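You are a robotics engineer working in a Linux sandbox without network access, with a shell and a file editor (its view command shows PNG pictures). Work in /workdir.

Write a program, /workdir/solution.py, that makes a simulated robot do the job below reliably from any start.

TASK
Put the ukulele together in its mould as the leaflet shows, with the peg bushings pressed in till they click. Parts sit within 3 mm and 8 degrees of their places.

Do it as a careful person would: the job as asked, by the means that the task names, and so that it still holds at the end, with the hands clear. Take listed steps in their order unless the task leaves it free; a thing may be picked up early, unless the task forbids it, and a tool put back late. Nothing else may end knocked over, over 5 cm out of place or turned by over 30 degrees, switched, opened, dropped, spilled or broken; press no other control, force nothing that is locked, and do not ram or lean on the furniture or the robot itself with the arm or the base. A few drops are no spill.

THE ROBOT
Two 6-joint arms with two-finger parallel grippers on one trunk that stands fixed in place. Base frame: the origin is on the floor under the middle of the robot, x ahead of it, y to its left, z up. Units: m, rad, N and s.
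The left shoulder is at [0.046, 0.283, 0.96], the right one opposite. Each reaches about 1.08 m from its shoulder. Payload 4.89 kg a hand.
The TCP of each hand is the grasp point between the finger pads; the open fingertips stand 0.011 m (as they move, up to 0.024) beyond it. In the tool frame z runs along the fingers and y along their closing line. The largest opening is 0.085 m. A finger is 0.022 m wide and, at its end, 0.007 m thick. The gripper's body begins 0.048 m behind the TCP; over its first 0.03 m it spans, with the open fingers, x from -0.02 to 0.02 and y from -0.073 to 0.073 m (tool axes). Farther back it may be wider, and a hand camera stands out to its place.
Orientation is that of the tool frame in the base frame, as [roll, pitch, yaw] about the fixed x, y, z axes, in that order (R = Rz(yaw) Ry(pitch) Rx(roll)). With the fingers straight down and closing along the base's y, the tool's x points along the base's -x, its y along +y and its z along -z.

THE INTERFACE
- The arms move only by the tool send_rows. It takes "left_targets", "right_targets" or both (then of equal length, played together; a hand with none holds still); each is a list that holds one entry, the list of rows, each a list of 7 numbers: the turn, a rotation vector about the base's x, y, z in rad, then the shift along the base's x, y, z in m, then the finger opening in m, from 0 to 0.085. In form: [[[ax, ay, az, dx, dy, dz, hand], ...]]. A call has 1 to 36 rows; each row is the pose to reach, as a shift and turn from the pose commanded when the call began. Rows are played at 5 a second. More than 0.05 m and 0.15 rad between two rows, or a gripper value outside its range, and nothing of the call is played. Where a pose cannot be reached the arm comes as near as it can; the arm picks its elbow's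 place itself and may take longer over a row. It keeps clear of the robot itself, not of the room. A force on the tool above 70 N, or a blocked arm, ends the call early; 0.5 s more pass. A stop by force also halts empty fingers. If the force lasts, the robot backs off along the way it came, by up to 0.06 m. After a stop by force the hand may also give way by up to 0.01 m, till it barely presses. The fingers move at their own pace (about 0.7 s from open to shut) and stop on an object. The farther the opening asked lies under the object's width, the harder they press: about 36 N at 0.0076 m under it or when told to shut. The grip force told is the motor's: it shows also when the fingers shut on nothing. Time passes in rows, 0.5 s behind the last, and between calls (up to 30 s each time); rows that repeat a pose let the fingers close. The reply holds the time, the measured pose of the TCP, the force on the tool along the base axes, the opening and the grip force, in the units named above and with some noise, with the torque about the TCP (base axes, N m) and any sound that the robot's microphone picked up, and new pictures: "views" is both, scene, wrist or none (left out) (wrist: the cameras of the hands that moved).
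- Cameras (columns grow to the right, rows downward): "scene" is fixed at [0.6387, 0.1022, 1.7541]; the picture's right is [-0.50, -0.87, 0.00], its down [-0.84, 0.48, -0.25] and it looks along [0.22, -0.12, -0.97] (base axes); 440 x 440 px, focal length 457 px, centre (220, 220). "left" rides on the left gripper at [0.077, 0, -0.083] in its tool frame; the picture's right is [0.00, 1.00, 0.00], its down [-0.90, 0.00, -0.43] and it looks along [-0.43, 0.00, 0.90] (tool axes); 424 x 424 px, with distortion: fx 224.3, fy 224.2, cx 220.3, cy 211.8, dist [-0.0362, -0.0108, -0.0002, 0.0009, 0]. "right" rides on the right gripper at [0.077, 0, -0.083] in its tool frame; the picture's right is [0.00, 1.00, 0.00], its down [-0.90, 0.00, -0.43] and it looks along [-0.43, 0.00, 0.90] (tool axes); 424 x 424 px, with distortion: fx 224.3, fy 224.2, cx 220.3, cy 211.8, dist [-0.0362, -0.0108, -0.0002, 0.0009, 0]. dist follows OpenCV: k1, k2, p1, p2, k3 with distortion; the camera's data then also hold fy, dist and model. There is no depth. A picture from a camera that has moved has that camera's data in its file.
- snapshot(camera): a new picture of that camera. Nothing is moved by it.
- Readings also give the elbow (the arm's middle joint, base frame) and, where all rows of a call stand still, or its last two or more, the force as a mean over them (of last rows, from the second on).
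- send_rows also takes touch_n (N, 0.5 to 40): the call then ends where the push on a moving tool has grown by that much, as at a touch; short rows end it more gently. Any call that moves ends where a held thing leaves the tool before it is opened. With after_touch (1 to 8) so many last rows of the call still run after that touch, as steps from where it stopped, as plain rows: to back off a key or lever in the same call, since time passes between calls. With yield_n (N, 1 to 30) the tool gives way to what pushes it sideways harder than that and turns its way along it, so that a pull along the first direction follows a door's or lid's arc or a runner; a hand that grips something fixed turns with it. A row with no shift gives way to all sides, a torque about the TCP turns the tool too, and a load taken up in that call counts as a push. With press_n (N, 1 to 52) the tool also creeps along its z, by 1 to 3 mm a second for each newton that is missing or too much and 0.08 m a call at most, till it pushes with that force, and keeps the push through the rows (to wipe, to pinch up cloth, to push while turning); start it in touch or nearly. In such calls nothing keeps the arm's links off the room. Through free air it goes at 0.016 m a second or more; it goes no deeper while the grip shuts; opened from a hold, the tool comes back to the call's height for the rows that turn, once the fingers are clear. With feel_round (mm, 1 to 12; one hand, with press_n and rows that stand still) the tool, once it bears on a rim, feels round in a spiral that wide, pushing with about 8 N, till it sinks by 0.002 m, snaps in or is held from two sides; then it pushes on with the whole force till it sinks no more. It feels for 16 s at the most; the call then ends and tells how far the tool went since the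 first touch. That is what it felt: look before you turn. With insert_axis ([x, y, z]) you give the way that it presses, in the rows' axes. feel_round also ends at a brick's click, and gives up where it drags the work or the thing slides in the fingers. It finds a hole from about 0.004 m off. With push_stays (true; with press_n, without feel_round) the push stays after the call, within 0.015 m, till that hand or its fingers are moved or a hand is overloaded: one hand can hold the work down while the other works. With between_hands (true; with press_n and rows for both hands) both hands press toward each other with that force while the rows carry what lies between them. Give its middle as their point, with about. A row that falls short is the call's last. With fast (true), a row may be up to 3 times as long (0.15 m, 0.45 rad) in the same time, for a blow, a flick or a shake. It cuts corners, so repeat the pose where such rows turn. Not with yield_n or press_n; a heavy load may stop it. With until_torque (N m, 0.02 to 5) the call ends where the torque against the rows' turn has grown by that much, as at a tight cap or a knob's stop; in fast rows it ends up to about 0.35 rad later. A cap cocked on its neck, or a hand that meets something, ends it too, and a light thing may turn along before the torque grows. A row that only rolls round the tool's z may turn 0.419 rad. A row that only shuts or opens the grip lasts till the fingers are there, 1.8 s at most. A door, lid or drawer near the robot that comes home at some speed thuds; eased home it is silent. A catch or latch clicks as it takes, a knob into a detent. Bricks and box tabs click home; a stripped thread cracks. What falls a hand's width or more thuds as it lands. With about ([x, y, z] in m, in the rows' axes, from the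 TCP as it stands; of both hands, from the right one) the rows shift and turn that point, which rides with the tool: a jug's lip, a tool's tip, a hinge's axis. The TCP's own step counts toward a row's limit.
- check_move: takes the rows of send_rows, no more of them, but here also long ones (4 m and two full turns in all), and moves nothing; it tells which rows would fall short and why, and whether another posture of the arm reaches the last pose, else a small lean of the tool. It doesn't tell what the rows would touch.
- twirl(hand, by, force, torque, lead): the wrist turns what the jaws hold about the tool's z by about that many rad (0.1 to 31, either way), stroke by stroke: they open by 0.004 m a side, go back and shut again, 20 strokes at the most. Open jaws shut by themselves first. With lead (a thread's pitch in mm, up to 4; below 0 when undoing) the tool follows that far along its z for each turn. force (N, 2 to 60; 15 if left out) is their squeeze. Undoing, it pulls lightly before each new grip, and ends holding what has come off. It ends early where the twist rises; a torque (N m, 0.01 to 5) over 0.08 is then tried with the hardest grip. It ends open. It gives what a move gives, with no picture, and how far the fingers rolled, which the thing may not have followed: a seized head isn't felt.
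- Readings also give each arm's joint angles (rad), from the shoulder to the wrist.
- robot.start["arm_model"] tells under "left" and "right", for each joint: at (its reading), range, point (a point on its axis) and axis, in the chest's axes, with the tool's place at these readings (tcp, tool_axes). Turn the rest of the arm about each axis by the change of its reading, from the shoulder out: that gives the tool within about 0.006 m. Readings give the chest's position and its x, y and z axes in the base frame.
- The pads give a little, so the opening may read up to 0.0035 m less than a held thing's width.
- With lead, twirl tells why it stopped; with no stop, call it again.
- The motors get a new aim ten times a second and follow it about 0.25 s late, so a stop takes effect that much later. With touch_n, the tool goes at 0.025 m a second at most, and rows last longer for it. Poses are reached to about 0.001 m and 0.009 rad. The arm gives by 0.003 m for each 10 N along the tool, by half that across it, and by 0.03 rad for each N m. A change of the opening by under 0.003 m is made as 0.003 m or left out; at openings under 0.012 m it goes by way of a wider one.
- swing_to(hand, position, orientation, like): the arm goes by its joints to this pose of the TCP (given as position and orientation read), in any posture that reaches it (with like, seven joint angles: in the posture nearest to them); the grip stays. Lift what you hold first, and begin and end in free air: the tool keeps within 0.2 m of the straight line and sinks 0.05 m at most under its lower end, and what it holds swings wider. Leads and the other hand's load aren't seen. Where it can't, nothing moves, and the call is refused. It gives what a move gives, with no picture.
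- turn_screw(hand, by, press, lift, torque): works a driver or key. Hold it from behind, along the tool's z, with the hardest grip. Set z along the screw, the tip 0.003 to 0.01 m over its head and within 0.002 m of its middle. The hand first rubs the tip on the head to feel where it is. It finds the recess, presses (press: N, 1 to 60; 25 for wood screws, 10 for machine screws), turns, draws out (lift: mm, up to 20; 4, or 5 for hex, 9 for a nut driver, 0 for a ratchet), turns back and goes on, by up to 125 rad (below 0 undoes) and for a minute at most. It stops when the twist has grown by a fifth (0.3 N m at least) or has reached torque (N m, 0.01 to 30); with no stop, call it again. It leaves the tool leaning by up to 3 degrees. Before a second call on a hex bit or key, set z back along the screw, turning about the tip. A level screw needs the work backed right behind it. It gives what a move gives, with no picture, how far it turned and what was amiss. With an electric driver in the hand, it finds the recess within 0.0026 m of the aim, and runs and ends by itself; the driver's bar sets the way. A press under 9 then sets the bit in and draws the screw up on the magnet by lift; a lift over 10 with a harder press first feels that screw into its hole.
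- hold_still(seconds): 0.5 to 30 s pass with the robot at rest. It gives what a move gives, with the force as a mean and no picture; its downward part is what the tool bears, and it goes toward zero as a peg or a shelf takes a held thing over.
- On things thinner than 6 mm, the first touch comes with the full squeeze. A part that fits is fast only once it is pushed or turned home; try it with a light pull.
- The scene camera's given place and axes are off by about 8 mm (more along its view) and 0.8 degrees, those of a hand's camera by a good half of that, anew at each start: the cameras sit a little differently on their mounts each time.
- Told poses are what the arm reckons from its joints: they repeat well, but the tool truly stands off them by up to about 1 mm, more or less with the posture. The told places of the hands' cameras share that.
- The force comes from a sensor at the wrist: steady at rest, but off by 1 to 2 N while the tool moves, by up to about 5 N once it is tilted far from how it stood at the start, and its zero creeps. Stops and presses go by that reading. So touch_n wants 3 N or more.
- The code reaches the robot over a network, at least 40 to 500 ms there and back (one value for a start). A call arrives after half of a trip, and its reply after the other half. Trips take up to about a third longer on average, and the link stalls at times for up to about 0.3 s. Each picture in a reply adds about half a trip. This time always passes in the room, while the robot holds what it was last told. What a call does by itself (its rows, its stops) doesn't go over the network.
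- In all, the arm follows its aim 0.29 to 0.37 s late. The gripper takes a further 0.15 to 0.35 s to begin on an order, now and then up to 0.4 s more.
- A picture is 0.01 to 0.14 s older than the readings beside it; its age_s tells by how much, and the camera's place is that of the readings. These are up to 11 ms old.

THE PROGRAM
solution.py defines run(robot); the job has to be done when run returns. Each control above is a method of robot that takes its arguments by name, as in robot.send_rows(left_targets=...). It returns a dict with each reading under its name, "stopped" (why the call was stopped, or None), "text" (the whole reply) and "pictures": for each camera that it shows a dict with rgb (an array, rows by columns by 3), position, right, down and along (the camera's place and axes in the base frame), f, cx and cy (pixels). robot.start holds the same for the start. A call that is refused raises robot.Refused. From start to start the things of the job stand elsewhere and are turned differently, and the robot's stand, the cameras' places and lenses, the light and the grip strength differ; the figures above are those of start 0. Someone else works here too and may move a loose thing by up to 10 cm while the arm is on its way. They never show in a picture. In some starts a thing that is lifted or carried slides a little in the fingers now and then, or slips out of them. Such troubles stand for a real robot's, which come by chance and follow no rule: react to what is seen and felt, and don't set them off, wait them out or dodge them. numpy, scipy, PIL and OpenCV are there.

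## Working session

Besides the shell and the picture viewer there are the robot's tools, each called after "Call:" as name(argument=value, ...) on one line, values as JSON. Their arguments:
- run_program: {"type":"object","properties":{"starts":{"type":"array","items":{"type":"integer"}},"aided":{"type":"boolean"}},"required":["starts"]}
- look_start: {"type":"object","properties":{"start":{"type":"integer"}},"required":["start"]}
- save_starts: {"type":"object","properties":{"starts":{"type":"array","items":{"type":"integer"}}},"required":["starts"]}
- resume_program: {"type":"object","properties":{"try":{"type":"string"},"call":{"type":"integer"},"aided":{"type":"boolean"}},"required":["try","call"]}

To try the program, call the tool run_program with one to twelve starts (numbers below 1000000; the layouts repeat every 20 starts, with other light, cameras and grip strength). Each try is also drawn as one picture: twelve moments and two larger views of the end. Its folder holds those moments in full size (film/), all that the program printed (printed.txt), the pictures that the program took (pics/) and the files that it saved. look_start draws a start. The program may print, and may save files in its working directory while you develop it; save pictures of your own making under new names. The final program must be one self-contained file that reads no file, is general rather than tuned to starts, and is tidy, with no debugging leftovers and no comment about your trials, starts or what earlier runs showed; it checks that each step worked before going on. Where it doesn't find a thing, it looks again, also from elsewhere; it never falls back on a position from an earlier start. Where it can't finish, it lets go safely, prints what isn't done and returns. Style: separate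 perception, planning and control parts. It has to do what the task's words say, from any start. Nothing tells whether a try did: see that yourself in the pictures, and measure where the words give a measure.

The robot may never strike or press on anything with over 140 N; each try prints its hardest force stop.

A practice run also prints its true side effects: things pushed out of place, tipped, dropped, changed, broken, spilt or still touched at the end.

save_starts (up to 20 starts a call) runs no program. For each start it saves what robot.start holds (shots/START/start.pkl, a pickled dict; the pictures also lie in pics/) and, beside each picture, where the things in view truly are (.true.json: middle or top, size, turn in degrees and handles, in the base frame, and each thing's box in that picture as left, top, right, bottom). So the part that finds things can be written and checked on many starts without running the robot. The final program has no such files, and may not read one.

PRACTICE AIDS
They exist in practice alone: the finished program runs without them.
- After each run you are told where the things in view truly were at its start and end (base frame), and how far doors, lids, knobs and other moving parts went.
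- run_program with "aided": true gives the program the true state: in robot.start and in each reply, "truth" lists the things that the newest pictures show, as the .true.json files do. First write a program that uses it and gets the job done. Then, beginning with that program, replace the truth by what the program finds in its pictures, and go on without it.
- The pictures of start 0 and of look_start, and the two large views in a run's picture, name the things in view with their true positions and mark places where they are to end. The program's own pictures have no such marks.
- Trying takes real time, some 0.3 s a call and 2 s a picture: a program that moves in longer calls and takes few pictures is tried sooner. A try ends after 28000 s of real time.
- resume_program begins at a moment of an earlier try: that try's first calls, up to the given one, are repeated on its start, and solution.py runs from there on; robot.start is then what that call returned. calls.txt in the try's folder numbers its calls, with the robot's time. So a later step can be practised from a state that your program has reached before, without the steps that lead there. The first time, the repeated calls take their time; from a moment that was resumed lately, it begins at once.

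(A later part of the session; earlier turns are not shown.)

View /workdir/v/m0.png

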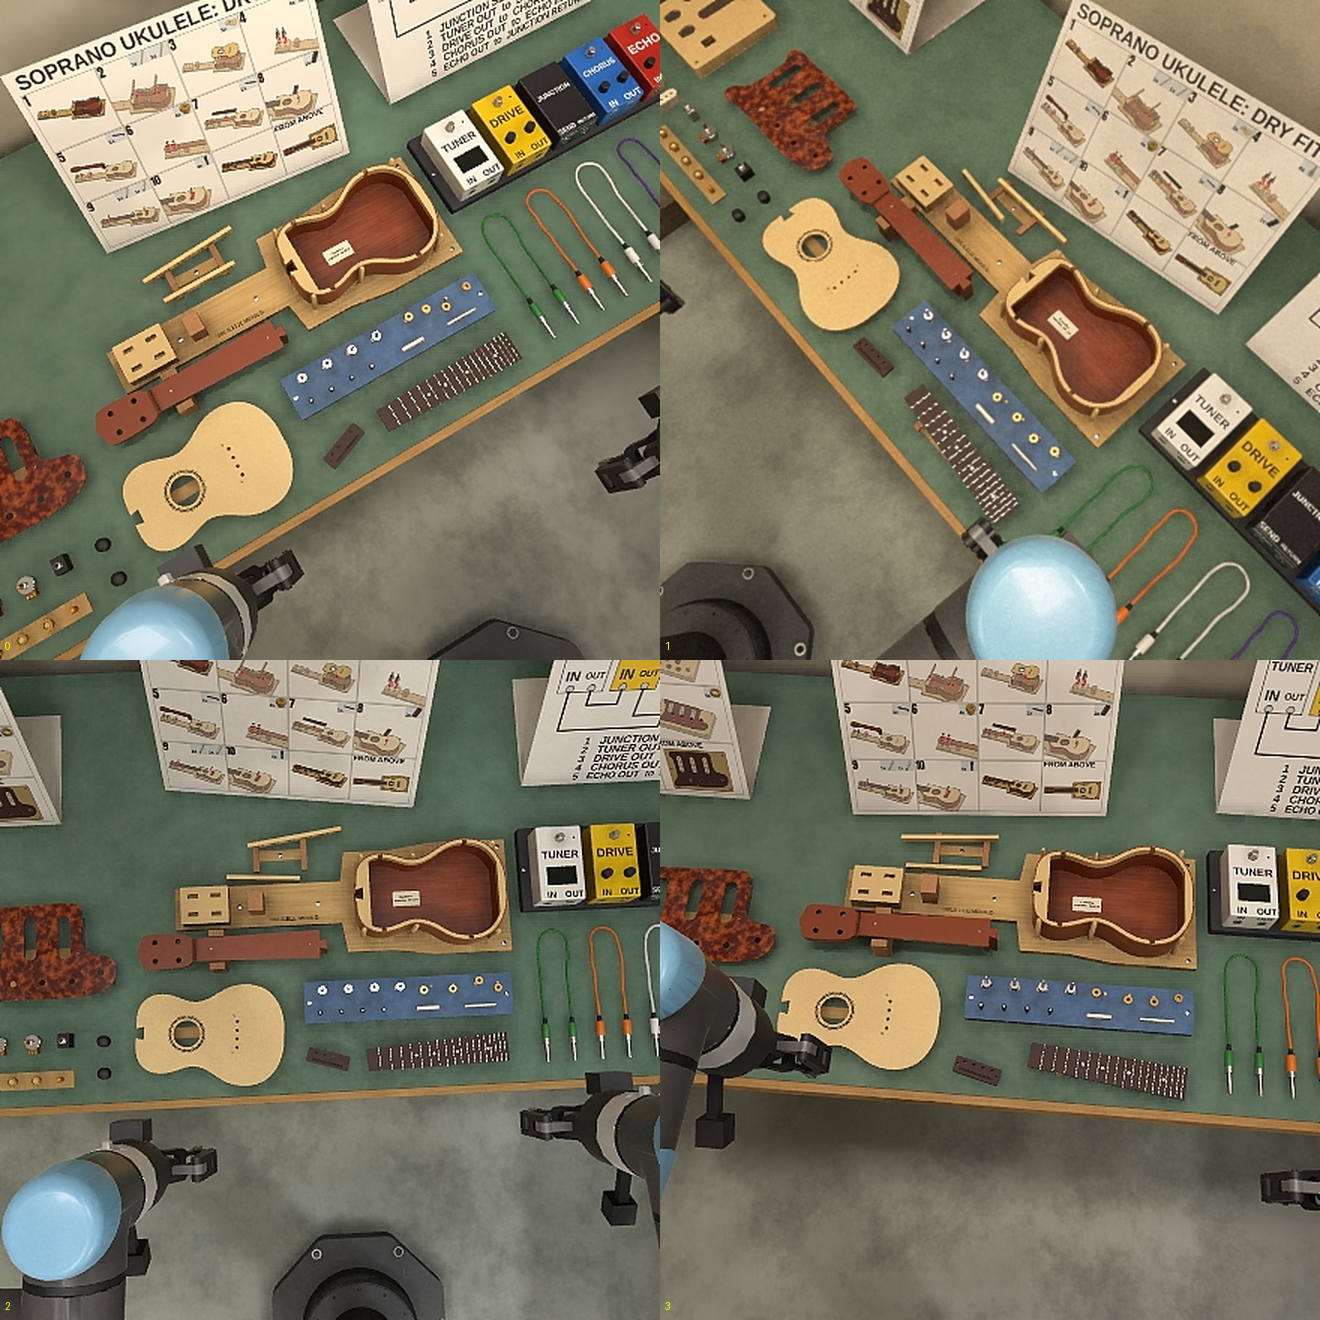

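View /workdir/v/m4.png

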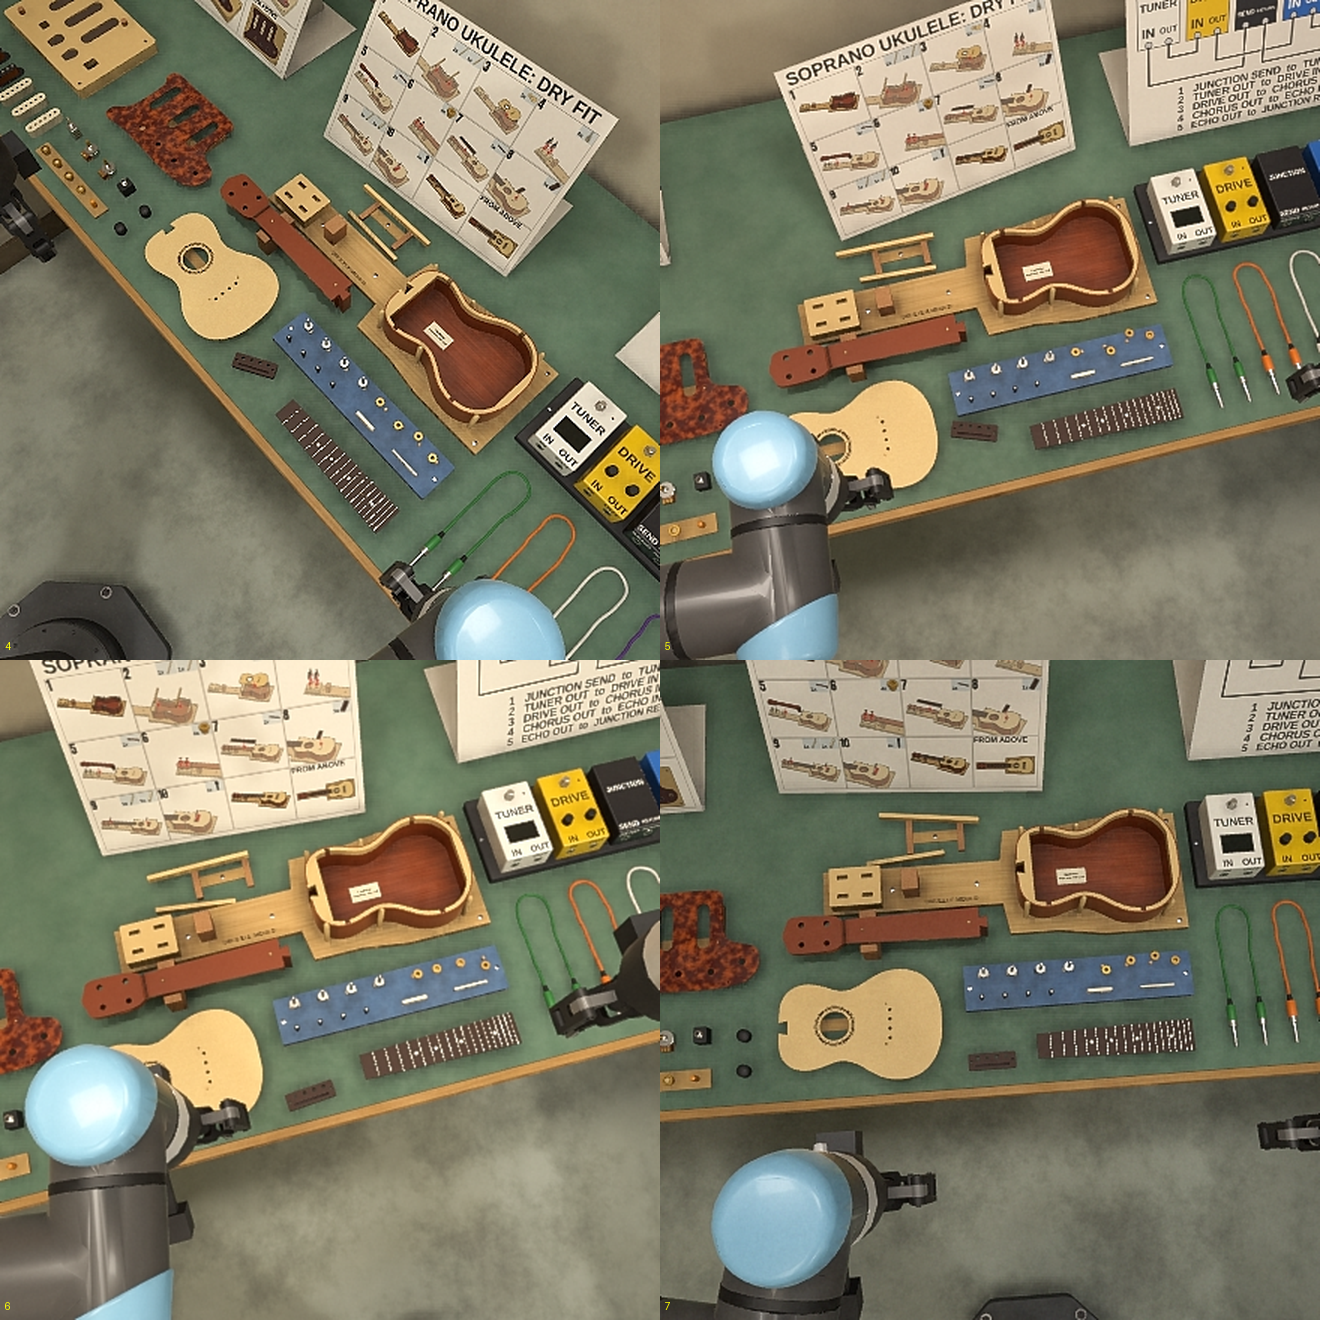

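```bash
cd /workdir; python3 -c "
import json,pickle,collections
A=collections.defaultdict(lambda: collections.defaultdict(list))
for k in range(20):
    T={}
    for c in ['scene','left','right']:
        for t in json.load(open(f'shots/{k}/pics/000_{c}.true.json'))['things']:
            T[(t['name'],tuple(t.get('centre',t.get('top',[]))))]=t
    for (n,c),t in T.items():
        A[n][(c,t.get('yaw'),t.get('tilt'),tuple(t.get('foot_top_z',[])),tuple(t.get('size',[])))].append(k)
for n,d in A.items():
    print(n)
    for key,ks in d.items(): print('   ',*key[:4],key[4] if key==list(d)[0] else '',ks if len(ks)<5 else len(ks))
" | tr -d ','
```

```text
short brace
    (1.025 0.117 0.754) 1.0 0 (0.748 0.759) (0.007 0.122 0.012) [0]
    (1.021 0.163 0.753) -9.0 7 (0.74 0.767)  [1]
    (1.008 0.144 0.746) -3.0 0 (0.74 0.751)  [2]
    (1.012 0.141 0.746) 1.0 0 (0.74 0.751)  [3]
    (1.009 0.115 0.746) -3.0 0 (0.74 0.751)  [4]
    (1.012 0.125 0.746) -3.0 0 (0.74 0.751)  [5]
    (1.007 0.163 0.746) -7.0 0 (0.74 0.751)  [6]
    (1.011 0.162 0.746) 5.0 0 (0.74 0.751)  [7]
    (1.019 0.175 0.746) -16.0 0 (0.74 0.751)  [8]
    (1.029 0.115 0.754) 0.0 0 (0.748 0.759)  [9]
    (1.006 0.14 0.746) 5.0 0 (0.74 0.751)  [10]
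    (1.023 0.144 0.753) -6.0 7 (0.74 0.766)  [11]
    (1.022 0.141 0.753) -6.0 7 (0.74 0.766)  [12]
    (1.018 0.142 0.753) -8.0 7 (0.74 0.766)  [13]
    (1.009 0.115 0.743) 2.0 90 (0.74 0.747)  [14]
    (1.006 0.116 0.746) 0.0 0 (0.74 0.751)  [15]
    (1.026 0.117 0.754) 3.0 0 (0.748 0.759)  [16]
    (1.001 0.086 0.746) 0.0 0 (0.74 0.751)  [17]
    (1.027 0.117 0.754) -3.0 0 (0.748 0.759)  [18]
    (1.022 0.173 0.752) -7.0 6 (0.74 0.765)  [19]
long brace
    (1.074 0.113 0.754) 5.0 0 (0.748 0.76) (0.007 0.158 0.012) [0]
    (1.06 0.087 0.754) 0.0 0 (0.748 0.76)  [1]
    (1.072 0.089 0.754) 8.0 0 (0.748 0.76)  [2]
    (1.062 0.135 0.754) 4.0 0 (0.748 0.76)  [3]
    (1.065 0.115 0.754) 0.0 0 (0.748 0.759)  [4]
    (1.062 0.136 0.754) -1.0 0 (0.748 0.76)  [5]
    (1.068 0.146 0.754) 1.0 0 (0.748 0.76)  [6]
    (1.074 0.122 0.751) -9.0 4 (0.74 0.762)  [7]
    (1.071 0.112 0.754) 9.0 0 (0.748 0.76)  [8]
    (1.074 0.12 0.754) 1.0 0 (0.748 0.76)  [9]
    (1.059 0.092 0.754) 2.0 0 (0.748 0.76)  [10]
    (1.08 0.134 0.746) -1.0 0 (0.74 0.751)  [11]
    (1.08 0.168 0.746) 16.0 0 (0.74 0.751)  [12]
    (1.059 0.129 0.754) -6.0 0 (0.748 0.76)  [13]
    (1.072 0.14 0.754) -4.0 0 (0.748 0.76)  [14]
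    (1.063 0.099 0.754) 2.0 0 (0.748 0.76)  [15]
    (1.064 0.103 0.754) -9.0 0 (0.748 0.76)  [16]
    (1.061 0.094 0.754) -5.0 0 (0.748 0.76)  [17]
    (1.069 0.109 0.754) 4.0 0 (0.748 0.759)  [18]
    (1.073 0.103 0.752) -9.0 5 (0.74 0.764)  [19]
soundboard
    (0.757 0.241 0.756) -90.0 0 (0.752 0.759) (0.24 0.164 0.007) 17
    (0.752 0.24 0.756) -94.0 0 (0.752 0.759)  [2]
    (0.752 0.241 0.756) -92.0 0 (0.752 0.759)  [7]
    (0.752 0.242 0.756) -93.0 0 (0.752 0.759)  [19]
ukulele neck
    (0.885 0.194 0.768) -90.0 0 (0.74 0.796) (0.301 0.057 0.056) 20
fretboard
    (0.701 -0.131 0.754) -90.0 0 (0.752 0.757) (0.229 0.047 0.005) 13
    (0.713 -0.131 0.754) -94.0 0 (0.752 0.757)  [1]
    (0.703 -0.128 0.754) -87.0 0 (0.752 0.757)  [2]
    (0.699 -0.129 0.754) -97.0 0 (0.752 0.757)  [3]
    (0.711 -0.128 0.754) -95.0 0 (0.752 0.757)  [10]
    (0.71 -0.125 0.754) -95.0 0 (0.752 0.757)  [12]
    (0.698 -0.128 0.754) -88.0 0 (0.752 0.757)  [13]
    (0.704 -0.129 0.754) -92.0 0 (0.752 0.757)  [19]
bridge
    (0.699 0.05 0.744) 20.0 0 (0.74 0.749) (0.024 0.07 0.008) [0]
    (0.71 0.07 0.744) 3.0 0 (0.74 0.749)  [1]
    (0.702 0.05 0.744) -17.0 0 (0.74 0.749)  [2]
    (0.685 0.059 0.744) -15.0 0 (0.74 0.749)  [3]
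    (0.712 0.068 0.744) 31.0 0 (0.74 0.749)  [4]
    (0.733 0.066 0.744) -20.0 0 (0.74 0.749)  [5]
    (0.683 0.065 0.744) 5.0 0 (0.74 0.749)  [6]
    (0.685 0.051 0.744) 0.0 0 (0.74 0.749)  [7]
    (0.724 0.039 0.744) 2.0 0 (0.74 0.749)  [8]
    (0.686 0.055 0.744) -10.0 0 (0.74 0.749)  [9]
    (0.725 0.062 0.744) 0.0 0 (0.74 0.749)  [10]
    (0.679 0.044 0.744) 21.0 0 (0.74 0.749)  [11]
    (0.68 0.066 0.744) -23.0 0 (0.74 0.749)  [12]
    (0.715 0.066 0.744) 1.0 0 (0.74 0.749)  [13]
    (0.683 0.065 0.744) 27.0 0 (0.74 0.749)  [14]
    (0.723 0.043 0.744) -1.0 0 (0.74 0.749)  [15]
    (0.712 0.047 0.744) 12.0 0 (0.74 0.749)  [16]
    (0.692 0.047 0.744) -16.0 0 (0.74 0.749)  [17]
    (0.686 0.049 0.744) -12.0 0 (0.74 0.749)  [18]
    (0.686 0.059 0.744) 22.0 0 (0.74 0.749)  [19]
tuning peg
    (0.813 0.055 0.769) -90.0 0 (0.744 0.795) (0.016 0.013 0.051) 20
    (0.813 0.013 0.769) -90.0 0 (0.744 0.795)  19
    (0.813 -0.029 0.769) -90.0 0 (0.744 0.795)  19
    (0.813 -0.071 0.769) -90.0 0 (0.744 0.795)  20
string nut
    (0.777 -0.115 0.756) 0.0 1 (0.751 0.76) (0.005 0.036 0.009) 20
saddle
    (0.777 -0.2 0.756) 0.0 0 (0.751 0.762) (0.003 0.05 0.011) 20
peg bushing
    (0.813 -0.159 0.759) -90.0 0 (0.754 0.763) (0.013 0.012 0.01) [0 6]
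    (0.801 -0.188 0.759) -88.0 0 (0.754 0.763)  [0]
    (0.813 -0.231 0.759) -90.0 0 (0.754 0.763)  [0 11]
    (0.807 -0.11 0.759) -87.0 0 (0.754 0.763)  [1]
    (0.808 -0.151 0.759) -87.0 0 (0.754 0.763)  [1]
    (0.806 -0.11 0.759) -84.0 0 (0.754 0.763)  [2]
    (0.806 -0.157 0.759) -111.0 0 (0.754 0.763)  [2]
    (0.817 -0.201 0.759) -93.0 0 (0.754 0.763)  [2]
    (0.813 -0.109 0.759) -96.0 0 (0.754 0.763)  [3]
    (0.805 -0.157 0.759) -82.0 0 (0.754 0.763)  [3]
    (0.812 -0.13 0.759) -78.0 0 (0.754 0.763)  [6]
    (0.806 -0.127 0.759) -98.0 0 (0.754 0.763)  [7]
    (0.818 -0.165 0.759) -88.0 0 (0.754 0.763)  [7]
    (0.816 -0.116 0.759) -100.0 0 (0.754 0.763)  [8]
    (0.817 -0.154 0.759) -84.0 0 (0.754 0.763)  [8]
    (0.814 -0.188 0.759) -87.0 0 (0.754 0.763)  [8]
    (0.822 -0.123 0.759) -89.0 0 (0.754 0.763)  [10]
    (0.818 -0.164 0.759) -76.0 0 (0.754 0.764)  [10]
    (0.814 -0.202 0.759) -90.0 0 (0.754 0.764)  [10]
    (0.803 -0.12 0.759) -96.0 0 (0.754 0.763)  [11]
    (0.807 -0.166 0.759) -96.0 0 (0.754 0.763)  [11]
    (0.813 -0.195 0.759) -90.0 0 (0.754 0.763)  [11 14]
    (0.808 -0.118 0.759) -101.0 0 (0.754 0.763)  [14]
    (0.821 -0.157 0.759) -81.0 0 (0.754 0.763)  [14]
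    (0.813 -0.104 0.759) -119.0 0 (0.754 0.763)  [17]
    (0.822 -0.158 0.759) -87.0 0 (0.754 0.763)  [17]
green plug
    (0.715 -0.308 0.746) 90.0 90 (0.74 0.753) (0.013 0.013 0.073) 5
    (0.715 -0.352 0.746) 90.0 90 (0.74 0.753)  [13 15 16]
bridge pin
    (0.777 0.06 0.759) -90.0 0 (0.744 0.774) (0.008 0.008 0.03) 9
    (0.777 0.026 0.759) -90.0 1 (0.744 0.774)  7
    (0.777 -0.042 0.759) -90.0 1 (0.744 0.774)  12
    (0.777 -0.008 0.759) -90.0 1 (0.744 0.774)  9
dome knob
    (0.697 0.414 0.749) -90.0 0 (0.74 0.758) (0.019 0.019 0.018) [13 16]
    (0.749 0.414 0.749) -90.0 0 (0.74 0.758)  [13 16]
orange plug
    (0.715 -0.398 0.746) 90.0 90 (0.74 0.753) (0.013 0.013 0.073) [15]
    (0.715 -0.442 0.746) 90.0 90 (0.74 0.753)  [15]
green patch lead
    (0.828 -0.331 0.743) None None () () [15]
```

Call:
look_start(start=12)

```text
t: 0.0
left_position: [0.5399, 0.1501, 1.0721]
left_orientation: [-3.14, 0.0, -3.142]
left_force: [0.0, 0.0, 0.0]
left_torque: [0.0, 0.0, 0.0]
left_gripper_width: 0.0851
left_gripper_force: 0.0
left_joint angles: [0.265, 0.113, 0.0, 1.634, 1.745, 1.569, 0.265]
left_elbow: [0.1041, 0.401, 1.3819]
right_position: [0.6776, -0.3313, 1.0276]
right_orientation: [3.142, 0.0, -3.142]
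right_force: [0.0, 0.0, 0.0]
right_torque: [0.0, 0.0, 0.0]
right_gripper_width: 0.0851
right_gripper_force: 0.1
right_joint angles: [-0.073, 0.309, 0.0, 1.508, 1.817, 1.571, -0.073]
right_elbow: [0.1889, -0.4228, 1.3651]
chest position: [-0.0002, -0.0002, 0.96]
chest axes: [[1.0, -0.0004, 0.0], [0.0004, 1.0, 0.0], [0.0, 0.0, 1.0]]
pictures: runs/002_start12/pics/000_scene.png, runs/002_start12/pics/000_right.png, runs/002_start12/pics/000_left.png
```

```bash
cd /workdir; python3 -c "
from PIL import Image
im=Image.open('runs/002_start12/pics/000_scene.png'); print(im.size)
im.resize((1100,1100),Image.LANCZOS).save('v/a.png')
"; ls -R runs
```

```text
(440, 440)
runs:
002_start12

runs/002_start12:
pics

runs/002_start12/pics:
000_left.json
000_left.png
000_right.json
000_right.png
000_scene.json
000_scene.png
```

View /workdir/v/a.png

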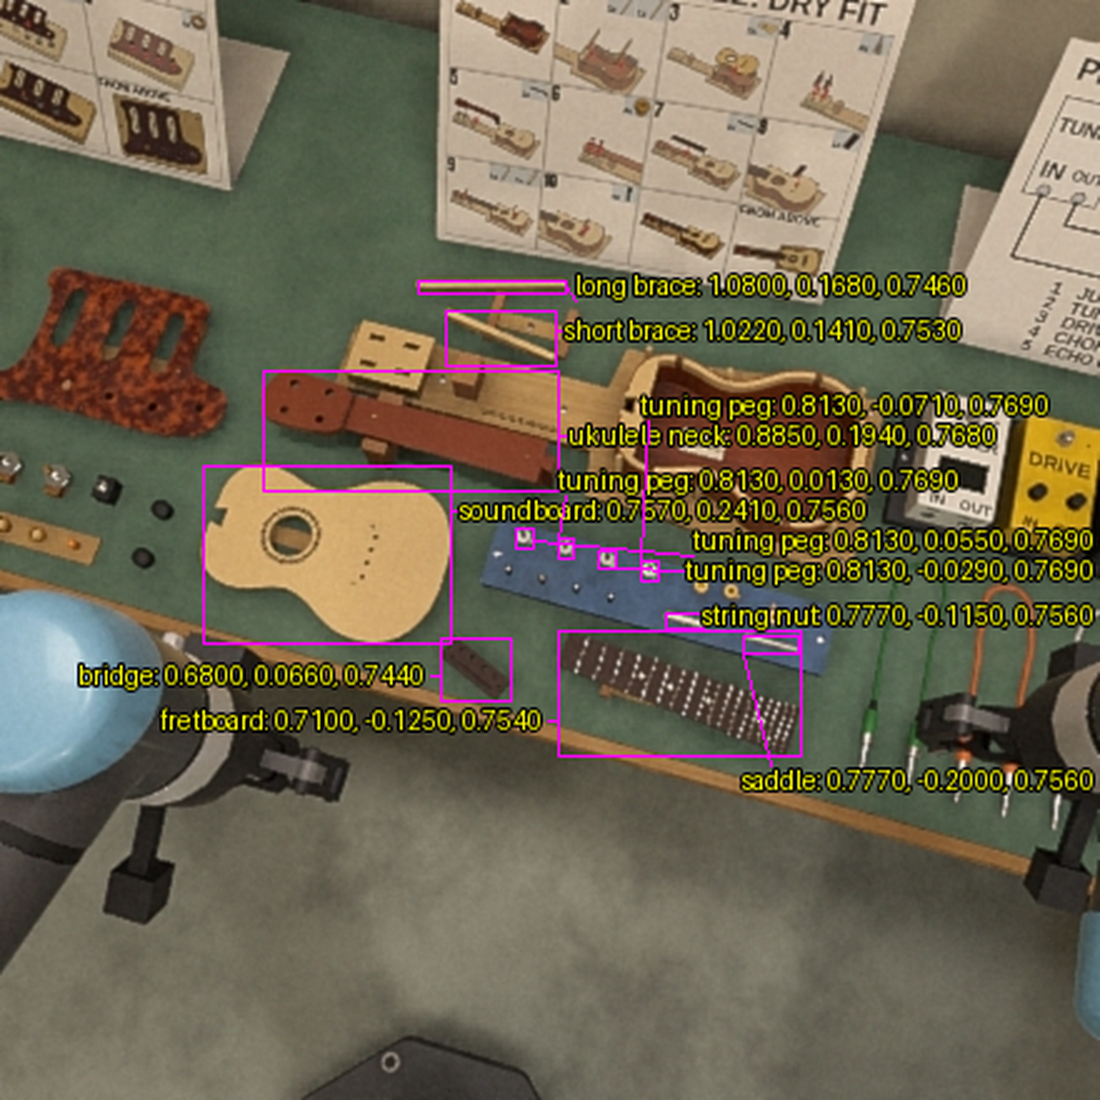

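```bash
mkdir -p /workdir/dev && cd /workdir/dev && cat > kin.py <<'EOF'
import numpy as np, pickle
from scipy.spatial.transform import Rotation as Rot
def rot(axis, a): return Rot.from_rotvec(np.asarray(axis,float)/np.linalg.norm(axis)*a).as_matrix()
class Chain:
    def __init__(s, start, side):
        m=start['arm_model'][side]; k=[0,1,3,4,5,6]
        C=np.array(start['chest axes']).T; c=np.array(start['chest position'])
        s.q0=np.array(m['at'])[k]; s.lim=np.array(m['range'])[k]
        s.P=np.array(m['point'])[k]@C.T+c; s.A=np.array(m['axis'])[k]@C.T
        s.A/=np.linalg.norm(s.A,axis=1)[:,None]
        s.p=C@np.array(m['tcp'])+c; s.R=C@np.array(m['tool_axes']).T
    def fk(s,q):
        R=np.eye(3); t=np.zeros(3); P=[];A=[]
        for i in range(6):
            P.append(R@s.P[i]+t); A.append(R@s.A[i])
            Ri=rot(s.A[i],q[i]-s.q0[i]); t=R@(s.P[i]-Ri@s.P[i])+t; R=R@Ri
        return R@s.p+t, R@s.R, np.array(P), np.array(A)
    def ik(s,p,R,q=None):
        q=s.q0.copy() if q is None else q.copy()
        for it in range(150):
            pp,RR,P,A=s.fk(q)
            e=np.r_[p-pp,0.3*Rot.from_matrix(R@RR.T).as_rotvec()]
            if np.linalg.norm(e)<1e-5: break
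            J=np.vstack([np.cross(A,pp-P).T,0.3*A.T])
            d=J.T@np.linalg.solve(J@J.T+1e-4*np.eye(6),e)
            d*=min(1,0.3/np.abs(d).max()); q=np.clip(q+d,s.lim[:,0],s.lim[:,1])
        return q,np.linalg.norm(e)
    def extension(s,p,R):
        """shoulder-wrist distance needed for the pose"""
        b=s.P[0]; n0=s.A[1]*np.sign(s.A[1][1]); d4=(s.P[4]-b)@n0
        w=p-0.242*R[:,2]-b; r=np.hypot(w[0],w[1]); g=np.arctan2(w[1],w[0])-np.arcsin(d4/r)
        n=np.array([-np.sin(g),np.cos(g),0]); a=np.cross(R[:,2],n); a/=np.linalg.norm(a)
        return np.linalg.norm(w-0.1*a-d4*n)
def tool(az=0,tilt=0,roll=0):
    """fingers down, leaning by tilt toward azimuth az, closing across az; roll about tool z (degrees)"""
    R0=np.diag([-1.,1,-1])
    return rot([0,0,1],np.radians(az))@rot([0,1,0],-np.radians(tilt))@R0@rot([0,0,1],np.radians(roll))
if __name__=='__main__':
    st=pickle.load(open('/workdir/shots/0/start.pkl','rb'))
    L=Chain(st,'left'); Rr=Chain(st,'right')
    print(L.extension(L.p,L.R), np.linalg.norm(L.P[3]-L.P[1]))
    for name,ch,p in [('long',L,(1.07,.113,.755)),('long end',L,(1.07,.18,.755)),('long12',L,(1.08,.168,.75)),('short',L,(1.02,.117,.755)),('short17',L,(1.0,.086,.75)),('nest',L,(.975,.2,.80)),('neck',L,(.96,.09,.80)),('body L',L,(.96,-.06,.80)),('body R',Rr,(.96,-.06,.80)),('bridge R',Rr,(.96,-.15,.81)),('tray L',L,(.813,-.07,.78)),('tray L2',L,(.813,-.23,.76)),('trayR',Rr,(.813,.055,.78)),('nestR',Rr,(.96,.2,.8)),('sbR',Rr,(.757,.28,.76))]:
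        out=[]
        for az in (-90,-75,-60,-45,-30,-15,0,15,30,60,90):
            t=next((t for t in range(0,80) if ch.extension(np.array(p),tool(az,t))<0.812),None)
            out.append(f'{az}:{t}')
        print(name,' '.join(out))
EOF
python3 kin.py
```

```text
0.5895277114492985 0.6039152068087043
long -90:None -75:None -60:None -45:None -30:45 -15:44 0:None 15:None 30:None 60:None 90:None
long end -90:None -75:None -60:None -45:43 -30:36 -15:34 0:36 15:47 30:None 60:None 90:None
long12 -90:None -75:None -60:None -45:None -30:43 -15:41 0:45 15:None 30:None 60:None 90:None
short -90:None -75:None -60:33 -45:26 -30:23 -15:23 0:24 15:29 30:46 60:None 90:None
short17 -90:None -75:41 -60:27 -45:22 -30:20 -15:20 0:22 15:26 30:38 60:None 90:None
nest -90:30 -75:12 -60:8 -45:7 -30:6 -15:6 0:6 15:7 30:8 60:22 90:None
neck -90:34 -75:18 -60:13 -45:11 -30:10 -15:10 0:11 15:12 30:16 60:None 90:None
body L -90:None -75:45 -60:33 -45:28 -30:27 -15:28 0:32 15:48 30:None 60:None 90:None
body R -90:None -75:None -60:None -45:47 -30:22 -15:16 0:14 15:13 30:13 60:16 90:43
bridge R -90:None -75:None -60:30 -45:12 -30:8 -15:7 0:6 15:6 30:6 60:8 90:22
tray L -90:0 -75:0 -60:0 -45:0 -30:0 -15:0 0:0 15:0 30:0 60:0 90:0
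tray L2 -90:31 -75:24 -60:20 -45:19 -30:20 -15:22 0:27 15:None 30:None 60:None 90:None
trayR -90:0 -75:0 -60:0 -45:0 -30:0 -15:0 0:0 15:0 30:0 60:0 90:0
nestR -90:None -75:None -60:None -45:None -30:None -15:None 0:None 15:None 30:None 60:None 90:None
sbR -90:None -75:None -60:None -45:None -30:None -15:None 0:27 15:21 30:18 60:18 90:25
```

```bash
cd /workdir/dev && cat > xlib.py <<'EOF'
import numpy as np, pickle, json, os, time
from scipy.spatial.transform import Rotation as Rot
def rot(axis, a): return Rot.from_rotvec(np.asarray(axis,float)/np.linalg.norm(axis)*a).as_matrix()
def tool(az=0,tilt=0,roll=0):
    return rot([0,0,1],np.radians(az))@rot([0,1,0],-np.radians(tilt))@np.diag([-1.,1,-1])@rot([0,0,1],np.radians(roll))
class X:
    def __init__(s,robot):
        s.r=robot; s.last=robot.start; s.w={h:min(0.085,robot.start[h+'_gripper_width']) for h in('left','right')}; s.log=[]
        s.st=dict(robot.start)
    def upd(s,rep):
        s.last=rep; s.st.update(rep); return rep
    def pose(s,h):
        return np.array(s.st[h+'_position']), Rot.from_euler('xyz',s.st[h+'_orientation']).as_matrix()
    def go(s,h,p=None,R=None,w=None,step=0.04,hold=1,**kw):
        p0,R0=s.pose(h); p=p0 if p is None else np.array(p,float); R=R0 if R is None else R
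        if w is not None: s.w[h]=w
        rv=Rot.from_matrix(R@R0.T).as_rotvec(); d=p-p0
        n=int(max(1,np.ceil(np.linalg.norm(d)/step),np.ceil(np.linalg.norm(rv)/0.13)))
        rows=[[*map(float,rv*k/n),*map(float,d*k/n),float(s.w[h])] for k in range(1,n+1)]
        rows+=[rows[-1]]*hold
        rep=s.upd(s.r.send_rows(**{h+'_targets':[rows]},**kw))
        if rep['stopped']: print('STOP',rep['stopped'])
        return rep
    def snap(s,h,name):
        rep=s.upd(s.r.snapshot(camera=h)); pic=rep['pictures'][h]
        s.log.append(dict(name=name,hand=h,pic=pic,pose=s.pose(h) if h!='scene' else None,truth=rep.get('truth'),w=s.st.get(h+'_gripper_width')))
        return pic
    def save(s,fn='log.pkl'): pickle.dump(s.log,open(fn,'wb'))
    def look(s,h,target,dist,az,tilt,name,roll=0):
        """camera axis through target"""
        R=tool(az,tilt,roll); cam=np.array(target)-dist*(R@np.array([-0.43,0,0.903]))
        p=cam-R@np.array([0.077,0,-0.083])
        s.go(h,p,R); print(name,np.round(p,3),np.round(s.pose(h)[0]-p,4)); return s.snap(h,name)
EOF
cat > e1.py <<'EOF'
def run(robot):
    x=X(robot)
    x.go('right',[0.6,-0.4,1.05])
    x.go('left',[0.8,0.2,1.0],tool(0,20))
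    print(x.last['text'])
    x.look('left',[1.19,0.05,0.87],0.30,-5,40,'leaf')
    print(x.last['text'])
    x.look('left',[1.20,0.16,0.90],0.21,-10,42,'leaf1')
    x.look('left',[1.20,0.02,0.90],0.23,-20,42,'leaf2')
    x.look('left',[1.15,0.16,0.81],0.20,-10,35,'leaf3')
    x.look('left',[1.15,0.03,0.81],0.21,-20,35,'leaf4')
    x.go('left',[0.7,0.35,1.05],tool(0,0))
    x.go('right',[0.8,-0.2,1.0],tool(0,20))
    x.look('right',[1.20,-0.08,0.90],0.23,15,42,'leaf5')
    x.look('right',[1.15,-0.06,0.81],0.22,15,35,'leaf6')
    x.go('right',[0.6,-0.4,1.05],tool(0,0))
    x.save()
EOF
cat xlib.py e1.py > ../solution.py
```

```text
(no output)
```

Call:
run_program(starts=[0], aided=true)

```text
start 0: the program ran to its end; ended at 26 s after 19 calls; force stops 0; side effects: none; picture: runs/003_start0/film.png
truly, at the start (base frame, m): short brace middle [1.025, 0.117, 0.754], turned 1.0 degrees; long brace middle [1.074, 0.113, 0.754], turned 5.0 degrees; soundboard middle [0.757, 0.241, 0.756], turned -90.0 degrees; ukulele neck middle [0.885, 0.194, 0.768], turned -90.0 degrees; fretboard middle [0.701, -0.131, 0.754], turned -90.0 degrees; bridge middle [0.699, 0.05, 0.744], turned 20.0 degrees; tuning peg middle [0.813, 0.055, 0.769], turned -90.0 degrees; tuning peg middle [0.813, 0.013, 0.769], turned -90.0 degrees; tuning peg middle [0.813, -0.029, 0.769], turned -90.0 degrees; tuning peg middle [0.813, -0.071, 0.769], turned -90.0 degrees; string nut middle [0.777, -0.115, 0.756], turned 0.0 degrees; saddle middle [0.777, -0.2, 0.756], turned 0.0 degrees; peg bushing middle [0.813, -0.159, 0.759], turned -90.0 degrees; peg bushing middle [0.801, -0.188, 0.759], turned -88.0 degrees; peg bushing middle [0.813, -0.231, 0.759], turned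 -90.0 degrees; green plug middle [0.715, -0.308, 0.746], turned 90.0 degrees
truly, at the end (base frame, m): short brace middle [1.025, 0.117, 0.754], turned 1.0 degrees; long brace middle [1.074, 0.113, 0.754], turned 5.0 degrees; soundboard middle [0.757, 0.241, 0.756], turned -90.0 degrees; ukulele neck middle [0.885, 0.194, 0.768], turned -90.0 degrees; fretboard middle [0.701, -0.131, 0.754], turned -90.0 degrees; bridge middle [0.699, 0.05, 0.744], turned 20.0 degrees; tuning peg middle [0.813, 0.055, 0.769], turned -90.0 degrees; bridge pin middle [0.777, 0.06, 0.759], turned -90.0 degrees; tuning peg middle [0.813, 0.013, 0.769], turned -90.0 degrees; bridge pin middle [0.777, 0.026, 0.759], turned -90.0 degrees; tuning peg middle [0.813, -0.029, 0.769], turned -90.0 degrees; bridge pin middle [0.777, -0.008, 0.759], turned -90.0 degrees; tuning peg middle [0.813, -0.071, 0.769], turned -90.0 degrees; bridge pin middle [0.777, -0.042, 0.759], turned -90.0 degrees; string nut middle [0.777, -0.115, 0.756], turned 0.0 degrees; saddle middle [0.777, -0.2, 0.756], turned 0.0 degrees
t: 4.2
left_position: [0.7999, 0.1999, 0.9993]
left_orientation: [3.14, 0.347, 3.14]
left_force: [-0.3, -0.4, 0.3]
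left_torque: [0.03, -0.06, 0.02]
left_gripper_width: 0.0852
left_gripper_force: 0.0
left_joint angles: [0.129, 0.536, 0.0, 1.379, 2.258, 1.616, 0.12]
left_elbow: [0.2749, 0.385, 1.3251]
right_position: [0.6001, -0.3999, 1.05]
right_orientation: [3.141, 0.0, 3.14]
right_force: [0.8, 0.2, -0.2]
right_torque: [0.0, 0.12, 0.02]
right_gripper_width: 0.0852
right_gripper_force: 0.1
right_joint angles: [-0.215, 0.099, 0.0, 1.705, 1.805, 1.571, -0.213]
right_elbow: [0.1033, -0.422, 1.383]
left joints allow a turn about the tool's z of: [3.142, -2.793]
chest position: [0.0001, -0.0001, 0.9601]
chest axes: [[1.0, -0.0001, 0.0], [0.0001, 1.0, 0.0], [0.0, 0.0, 1.0]]
leaf [1.03  0.064 0.981] [ 0.      0.0005 -0.    ]
taken
leaf1 [1.12  0.174 0.97 ] [-0.0656 -0.0782  0.0081]
leaf2 [1.106 0.054 0.978] [-0.0523  0.0409 -0.    ]
leaf3 [1.088 0.171 0.885] [-0.0235 -0.0499  0.0612]
leaf4 [1.082 0.055 0.89 ] [-0.0184  0.064   0.0545]
leaf5 [ 1.104 -0.106  0.978] [-0.0436 -0.0143  0.0034]
leaf6 [ 1.072 -0.081  0.895] [-0.012  -0.035   0.0768]
```

```bash
cd /workdir; ls -R runs/003_start0; cut -c1-400 runs/003_start0/calls.txt; cd dev; python3 -c "
import pickle,numpy as np
from kin import *
st=pickle.load(open('/workdir/shots/0/start.pkl','rb'))
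C={h:Chain(st,h) for h in ('left','right')}
for e in pickle.load(open('../runs/003_start0/log.pkl','rb')):
    print(e['name'],e['pose'][0],C[e['hand']].extension(*e['pose']))
"
```

```text
runs/003_start0:
calls.txt
film
film.png
log.pkl
pics
printed.txt
solution.py

runs/003_start0/film:
00_0s.png
01_0s.png
02_7s.png
03_7s.png
04_12s.png
05_12s.png
06_18s.png
07_18s.png
08_26s.png
09_26s.png
10_26s.png
11_26s.png

runs/003_start0/pics:
000_left.json
000_left.png
000_right.json
000_right.png
000_scene.json
000_scene.png
005_left.json
005_left.png
007_left.json
007_left.png
009_left.json
009_left.png
011_left.json
011_left.png
014_left.json
014_left.png
019_right.json
019_right.png
021_right.json
021_right.png
1 2.1 s send_rows
2 4.2 s send_rows
3 6.6 s send_rows
4 6.7 s snapshot
5 8.1 s send_rows
6 8.2 s snapshot
7 9.2 s send_rows
8 9.6 s snapshot
9 10.8 s send_rows
10 11.0 s snapshot
11 12.0 s send_rows
12 12.1 s snapshot
13 15.6 s send_rows
14 18.1 s send_rows
15 20.5 s send_rows
16 20.7 s snapshot
17 21.8 s send_rows
18 21.9 s snapshot
19 25.9 s send_rows
leaf [1.03   0.0645 0.9805] 0.808106663320674
leaf1 [1.0544 0.0959 0.9784] 0.8165149096515586
leaf2 [1.054 0.095 0.978] 0.815762936926727
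leaf3 [1.0641 0.1211 0.946 ] 0.8164872941264134
leaf4 [1.0639 0.1186 0.9442] 0.8164770499119791
leaf5 [ 1.0601 -0.1201  0.9814] 0.816901106378269
leaf6 [ 1.06   -0.1159  0.9714] 0.816340603976359
```

```bash
cd /workdir; python3 -c "
from PIL import Image
for n,f in [('a','011_left'),('b','021_right')]:
    im=Image.open(f'runs/003_start0/pics/{f}.png').rotate(180)
    im.resize((1272,1272),Image.LANCZOS).save(f'v/{n}.png')
"
```

```text
(no output)
```

View /workdir/v/a.png

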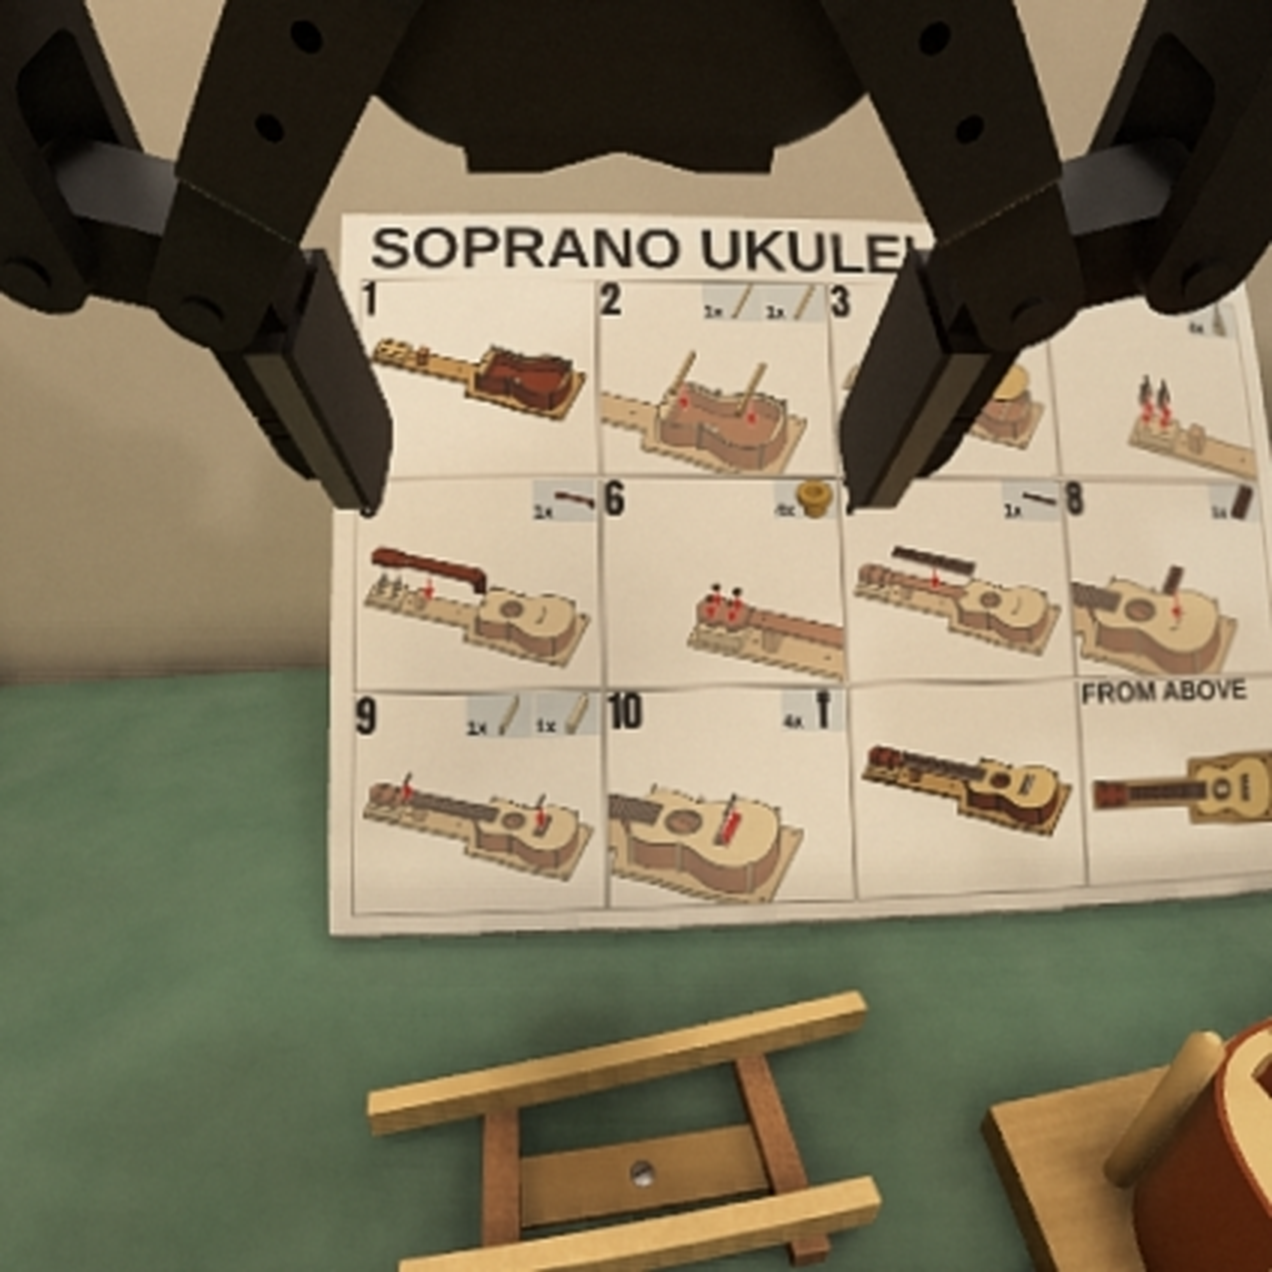

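```bash
cd /workdir/dev && python3 - <<'EOF'
s=open('kin.py').read().split("if __name__")[0]
i=s.index('class Chain'); j=s.index('def tool(')
open('chain.txt','w').write(s[i:j])
EOF
cat >> xlib.py <<'EOF'
    def fly(s,h,p,R,w=None,**kw):
        """goes through the joint range the allowed way round"""
        ch=s.ch[h]; q0=np.array(s.st[h+'_joint angles'])[[0,1,3,4,5,6]]
        p0,R0=s.pose(h); best=None
        for q7 in (-2.5,0,2.5):
            qq=q0.copy(); qq[5]=q7; qq[2]=max(qq[2],0.8); q,e=ch.ik(np.array(p),R,qq)
            if e<1e-3 and (best is None or np.abs(q-q0).sum()<np.abs(best-q0).sum()): best=q
        if best is None: print('NO IK',p); return False
        p1,R1,_,_=ch.fk(best); n=int(max(1,np.ceil(np.linalg.norm(p1-p0)/0.035),np.ceil((np.abs(best-q0)[5]+Rot.from_matrix(R@R0.T).magnitude()*0.3)/0.12),np.ceil(Rot.from_matrix(R@R0.T).magnitude()/0.12)))
        if w is not None: s.w[h]=w
        pa,Ra,_,_=ch.fk(q0); path=[]
        for k in range(1,n+1):
            pk,Rk,_,_=ch.fk(q0+(best-q0)*k/n); f=1-k/n
            path.append((pk+(p0-pa)*f,Rot.from_rotvec(Rot.from_matrix(R0@Ra.T).as_rotvec()*f).as_matrix()@Rk))
        while path:
            part,path=path[:34],path[34:]
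            rows=[[*map(float,Rot.from_matrix(Rk@R0.T).as_rotvec()),*map(float,pk-p0),float(s.w[h])] for pk,Rk in part]
            rep=s.upd(s.r.send_rows(**{h+'_targets':[rows+[rows[-1]]]},**kw)); p0,R0=s.pose(h)
            if rep['stopped']: print('STOP',rep['stopped']); return False
        return True
    def view(s,h,target,dist,az,tilt,roll,name,zmin=0.83):
        R=tool(az,tilt,roll); cam=np.array(target)-dist*(R@np.array([-0.43,0,0.903]))
        p=cam-R@np.array([0.077,0,-0.083])
        low=min((p+R@np.array(c))[2] for c in [(0,.05,.015),(0,-.05,.015),(0,.075,-.05),(0,-.075,-.05),(.1,0,-.07)])
        if low<zmin: print('too low',name,low); return
        if s.ch[h].extension(p,R)>0.812: print('too far',name); return
        if s.fly(h,p,R): print(name,np.round(p,3),np.round(s.pose(h)[0]-p,4)); s.snap(h,name)
EOF
cat > e2.py <<'EOF'
def run(robot):
    x=X(robot); x.ch={h:Chain(robot.start,h) for h in ('left','right')}
    x.go('right',[0.55,-0.4,1.05])
    x.go('left',[0.75,0.2,0.95],tool(0,0))
    V=lambda *a,**k: x.view('left',*a,**k)
    V([0.757,0.24,0.755],0.20,0,0,0,'sb0',zmin=.8)
    V([0.885,0.29,0.78],0.16,0,10,0,'head0',zmin=.81)
    V([0.885,0.08,0.78],0.16,0,10,0,'heel0',zmin=.81)
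    V([0.885,0.19,0.77],0.22,0,35,0,'neckside',zmin=.81)
    V([0.80,0.0,0.76],0.16,0,15,0,'pegs0',zmin=.805)
    V([0.70,0.05,0.745],0.14,0,0,0,'bridge0',zmin=.76)
    V([0.96,0.2,0.77],0.17,0,15,0,'nest0',zmin=.81)
    V([0.96,0.0,0.79],0.19,-20,25,0,'block0',zmin=.81)
    V([0.885,0.05,0.78],0.18,-20,10,90,'heel1',zmin=.81)
    V([0.96,0.2,0.77],0.17,-10,15,90,'nest1',zmin=.81)
    V([0.96,0.2,0.77],0.16,-10,25,160,'nest2',zmin=.81)
    V([0.96,0.1,0.77],0.17,-15,25,165,'rest2',zmin=.81)
    V([0.96,0.0,0.79],0.17,-20,28,165,'block2',zmin=.82)
    V([1.04,0.12,0.75],0.2,-15,35,165,'braces2',zmin=.81)
    V([0.885,0.07,0.79],0.16,-15,25,165,'heel2',zmin=.81)
    V([0.885,0.28,0.79],0.16,0,25,165,'head2',zmin=.81)
    V([0.757,0.24,0.755],0.22,0,25,165,'sb2',zmin=.81)
    V([0.80,0.01,0.76],0.17,-20,25,165,'pegs2',zmin=.805)
    V([0.70,0.05,0.745],0.14,-20,25,165,'bridge2',zmin=.76)
    x.fly('left',[0.7,0.2,0.9],tool(0,0))
    V([0.885,0.06,0.78],0.17,-20,10,-90,'heel3',zmin=.81)
    V([0.96,-0.0,0.79],0.18,-30,25,-80,'block3',zmin=.82)
    V([0.96,0.2,0.77],0.18,-10,15,-90,'nest3',zmin=.81)
    x.fly('left',[0.6,0.4,1.0],tool(0,0))
    V=lambda *a,**k: x.view('right',*a,**k)
    x.go('right',[0.7,-0.15,0.95],tool(0,0))
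    V([0.70,-0.13,0.755],0.18,0,0,0,'fret0',zmin=.78)
    V([0.80,-0.16,0.755],0.15,0,10,0,'bush0',zmin=.785)
    V([0.96,-0.12,0.79],0.22,10,20,0,'body0',zmin=.82)
    V([0.96,-0.12,0.79],0.22,15,20,-90,'body1',zmin=.82)
    V([0.96,-0.12,0.79],0.22,15,25,-165,'body2',zmin=.82)
    V([0.96,-0.18,0.79],0.17,15,25,-165,'body2b',zmin=.82)
    V([0.96,-0.06,0.79],0.17,15,25,-165,'body2c',zmin=.82)
    V([0.80,-0.16,0.755],0.15,15,25,-165,'bush2',zmin=.775)
    V([0.80,-0.04,0.755],0.17,20,25,-165,'pegs3',zmin=.80)
    V([0.70,-0.13,0.755],0.18,15,25,-165,'fret2',zmin=.78)
    x.fly('right',[0.7,-0.15,0.9],tool(0,0))
    V([0.96,-0.12,0.79],0.22,15,20,90,'body3',zmin=.82)
    V([0.80,-0.14,0.755],0.17,15,0,90,'bush3',zmin=.80)
    x.fly('right',[0.6,-0.4,1.0],tool(0,0))
    x.save()
EOF
cat xlib.py chain.txt e2.py > ../solution.py
```

```text
(no output)
```

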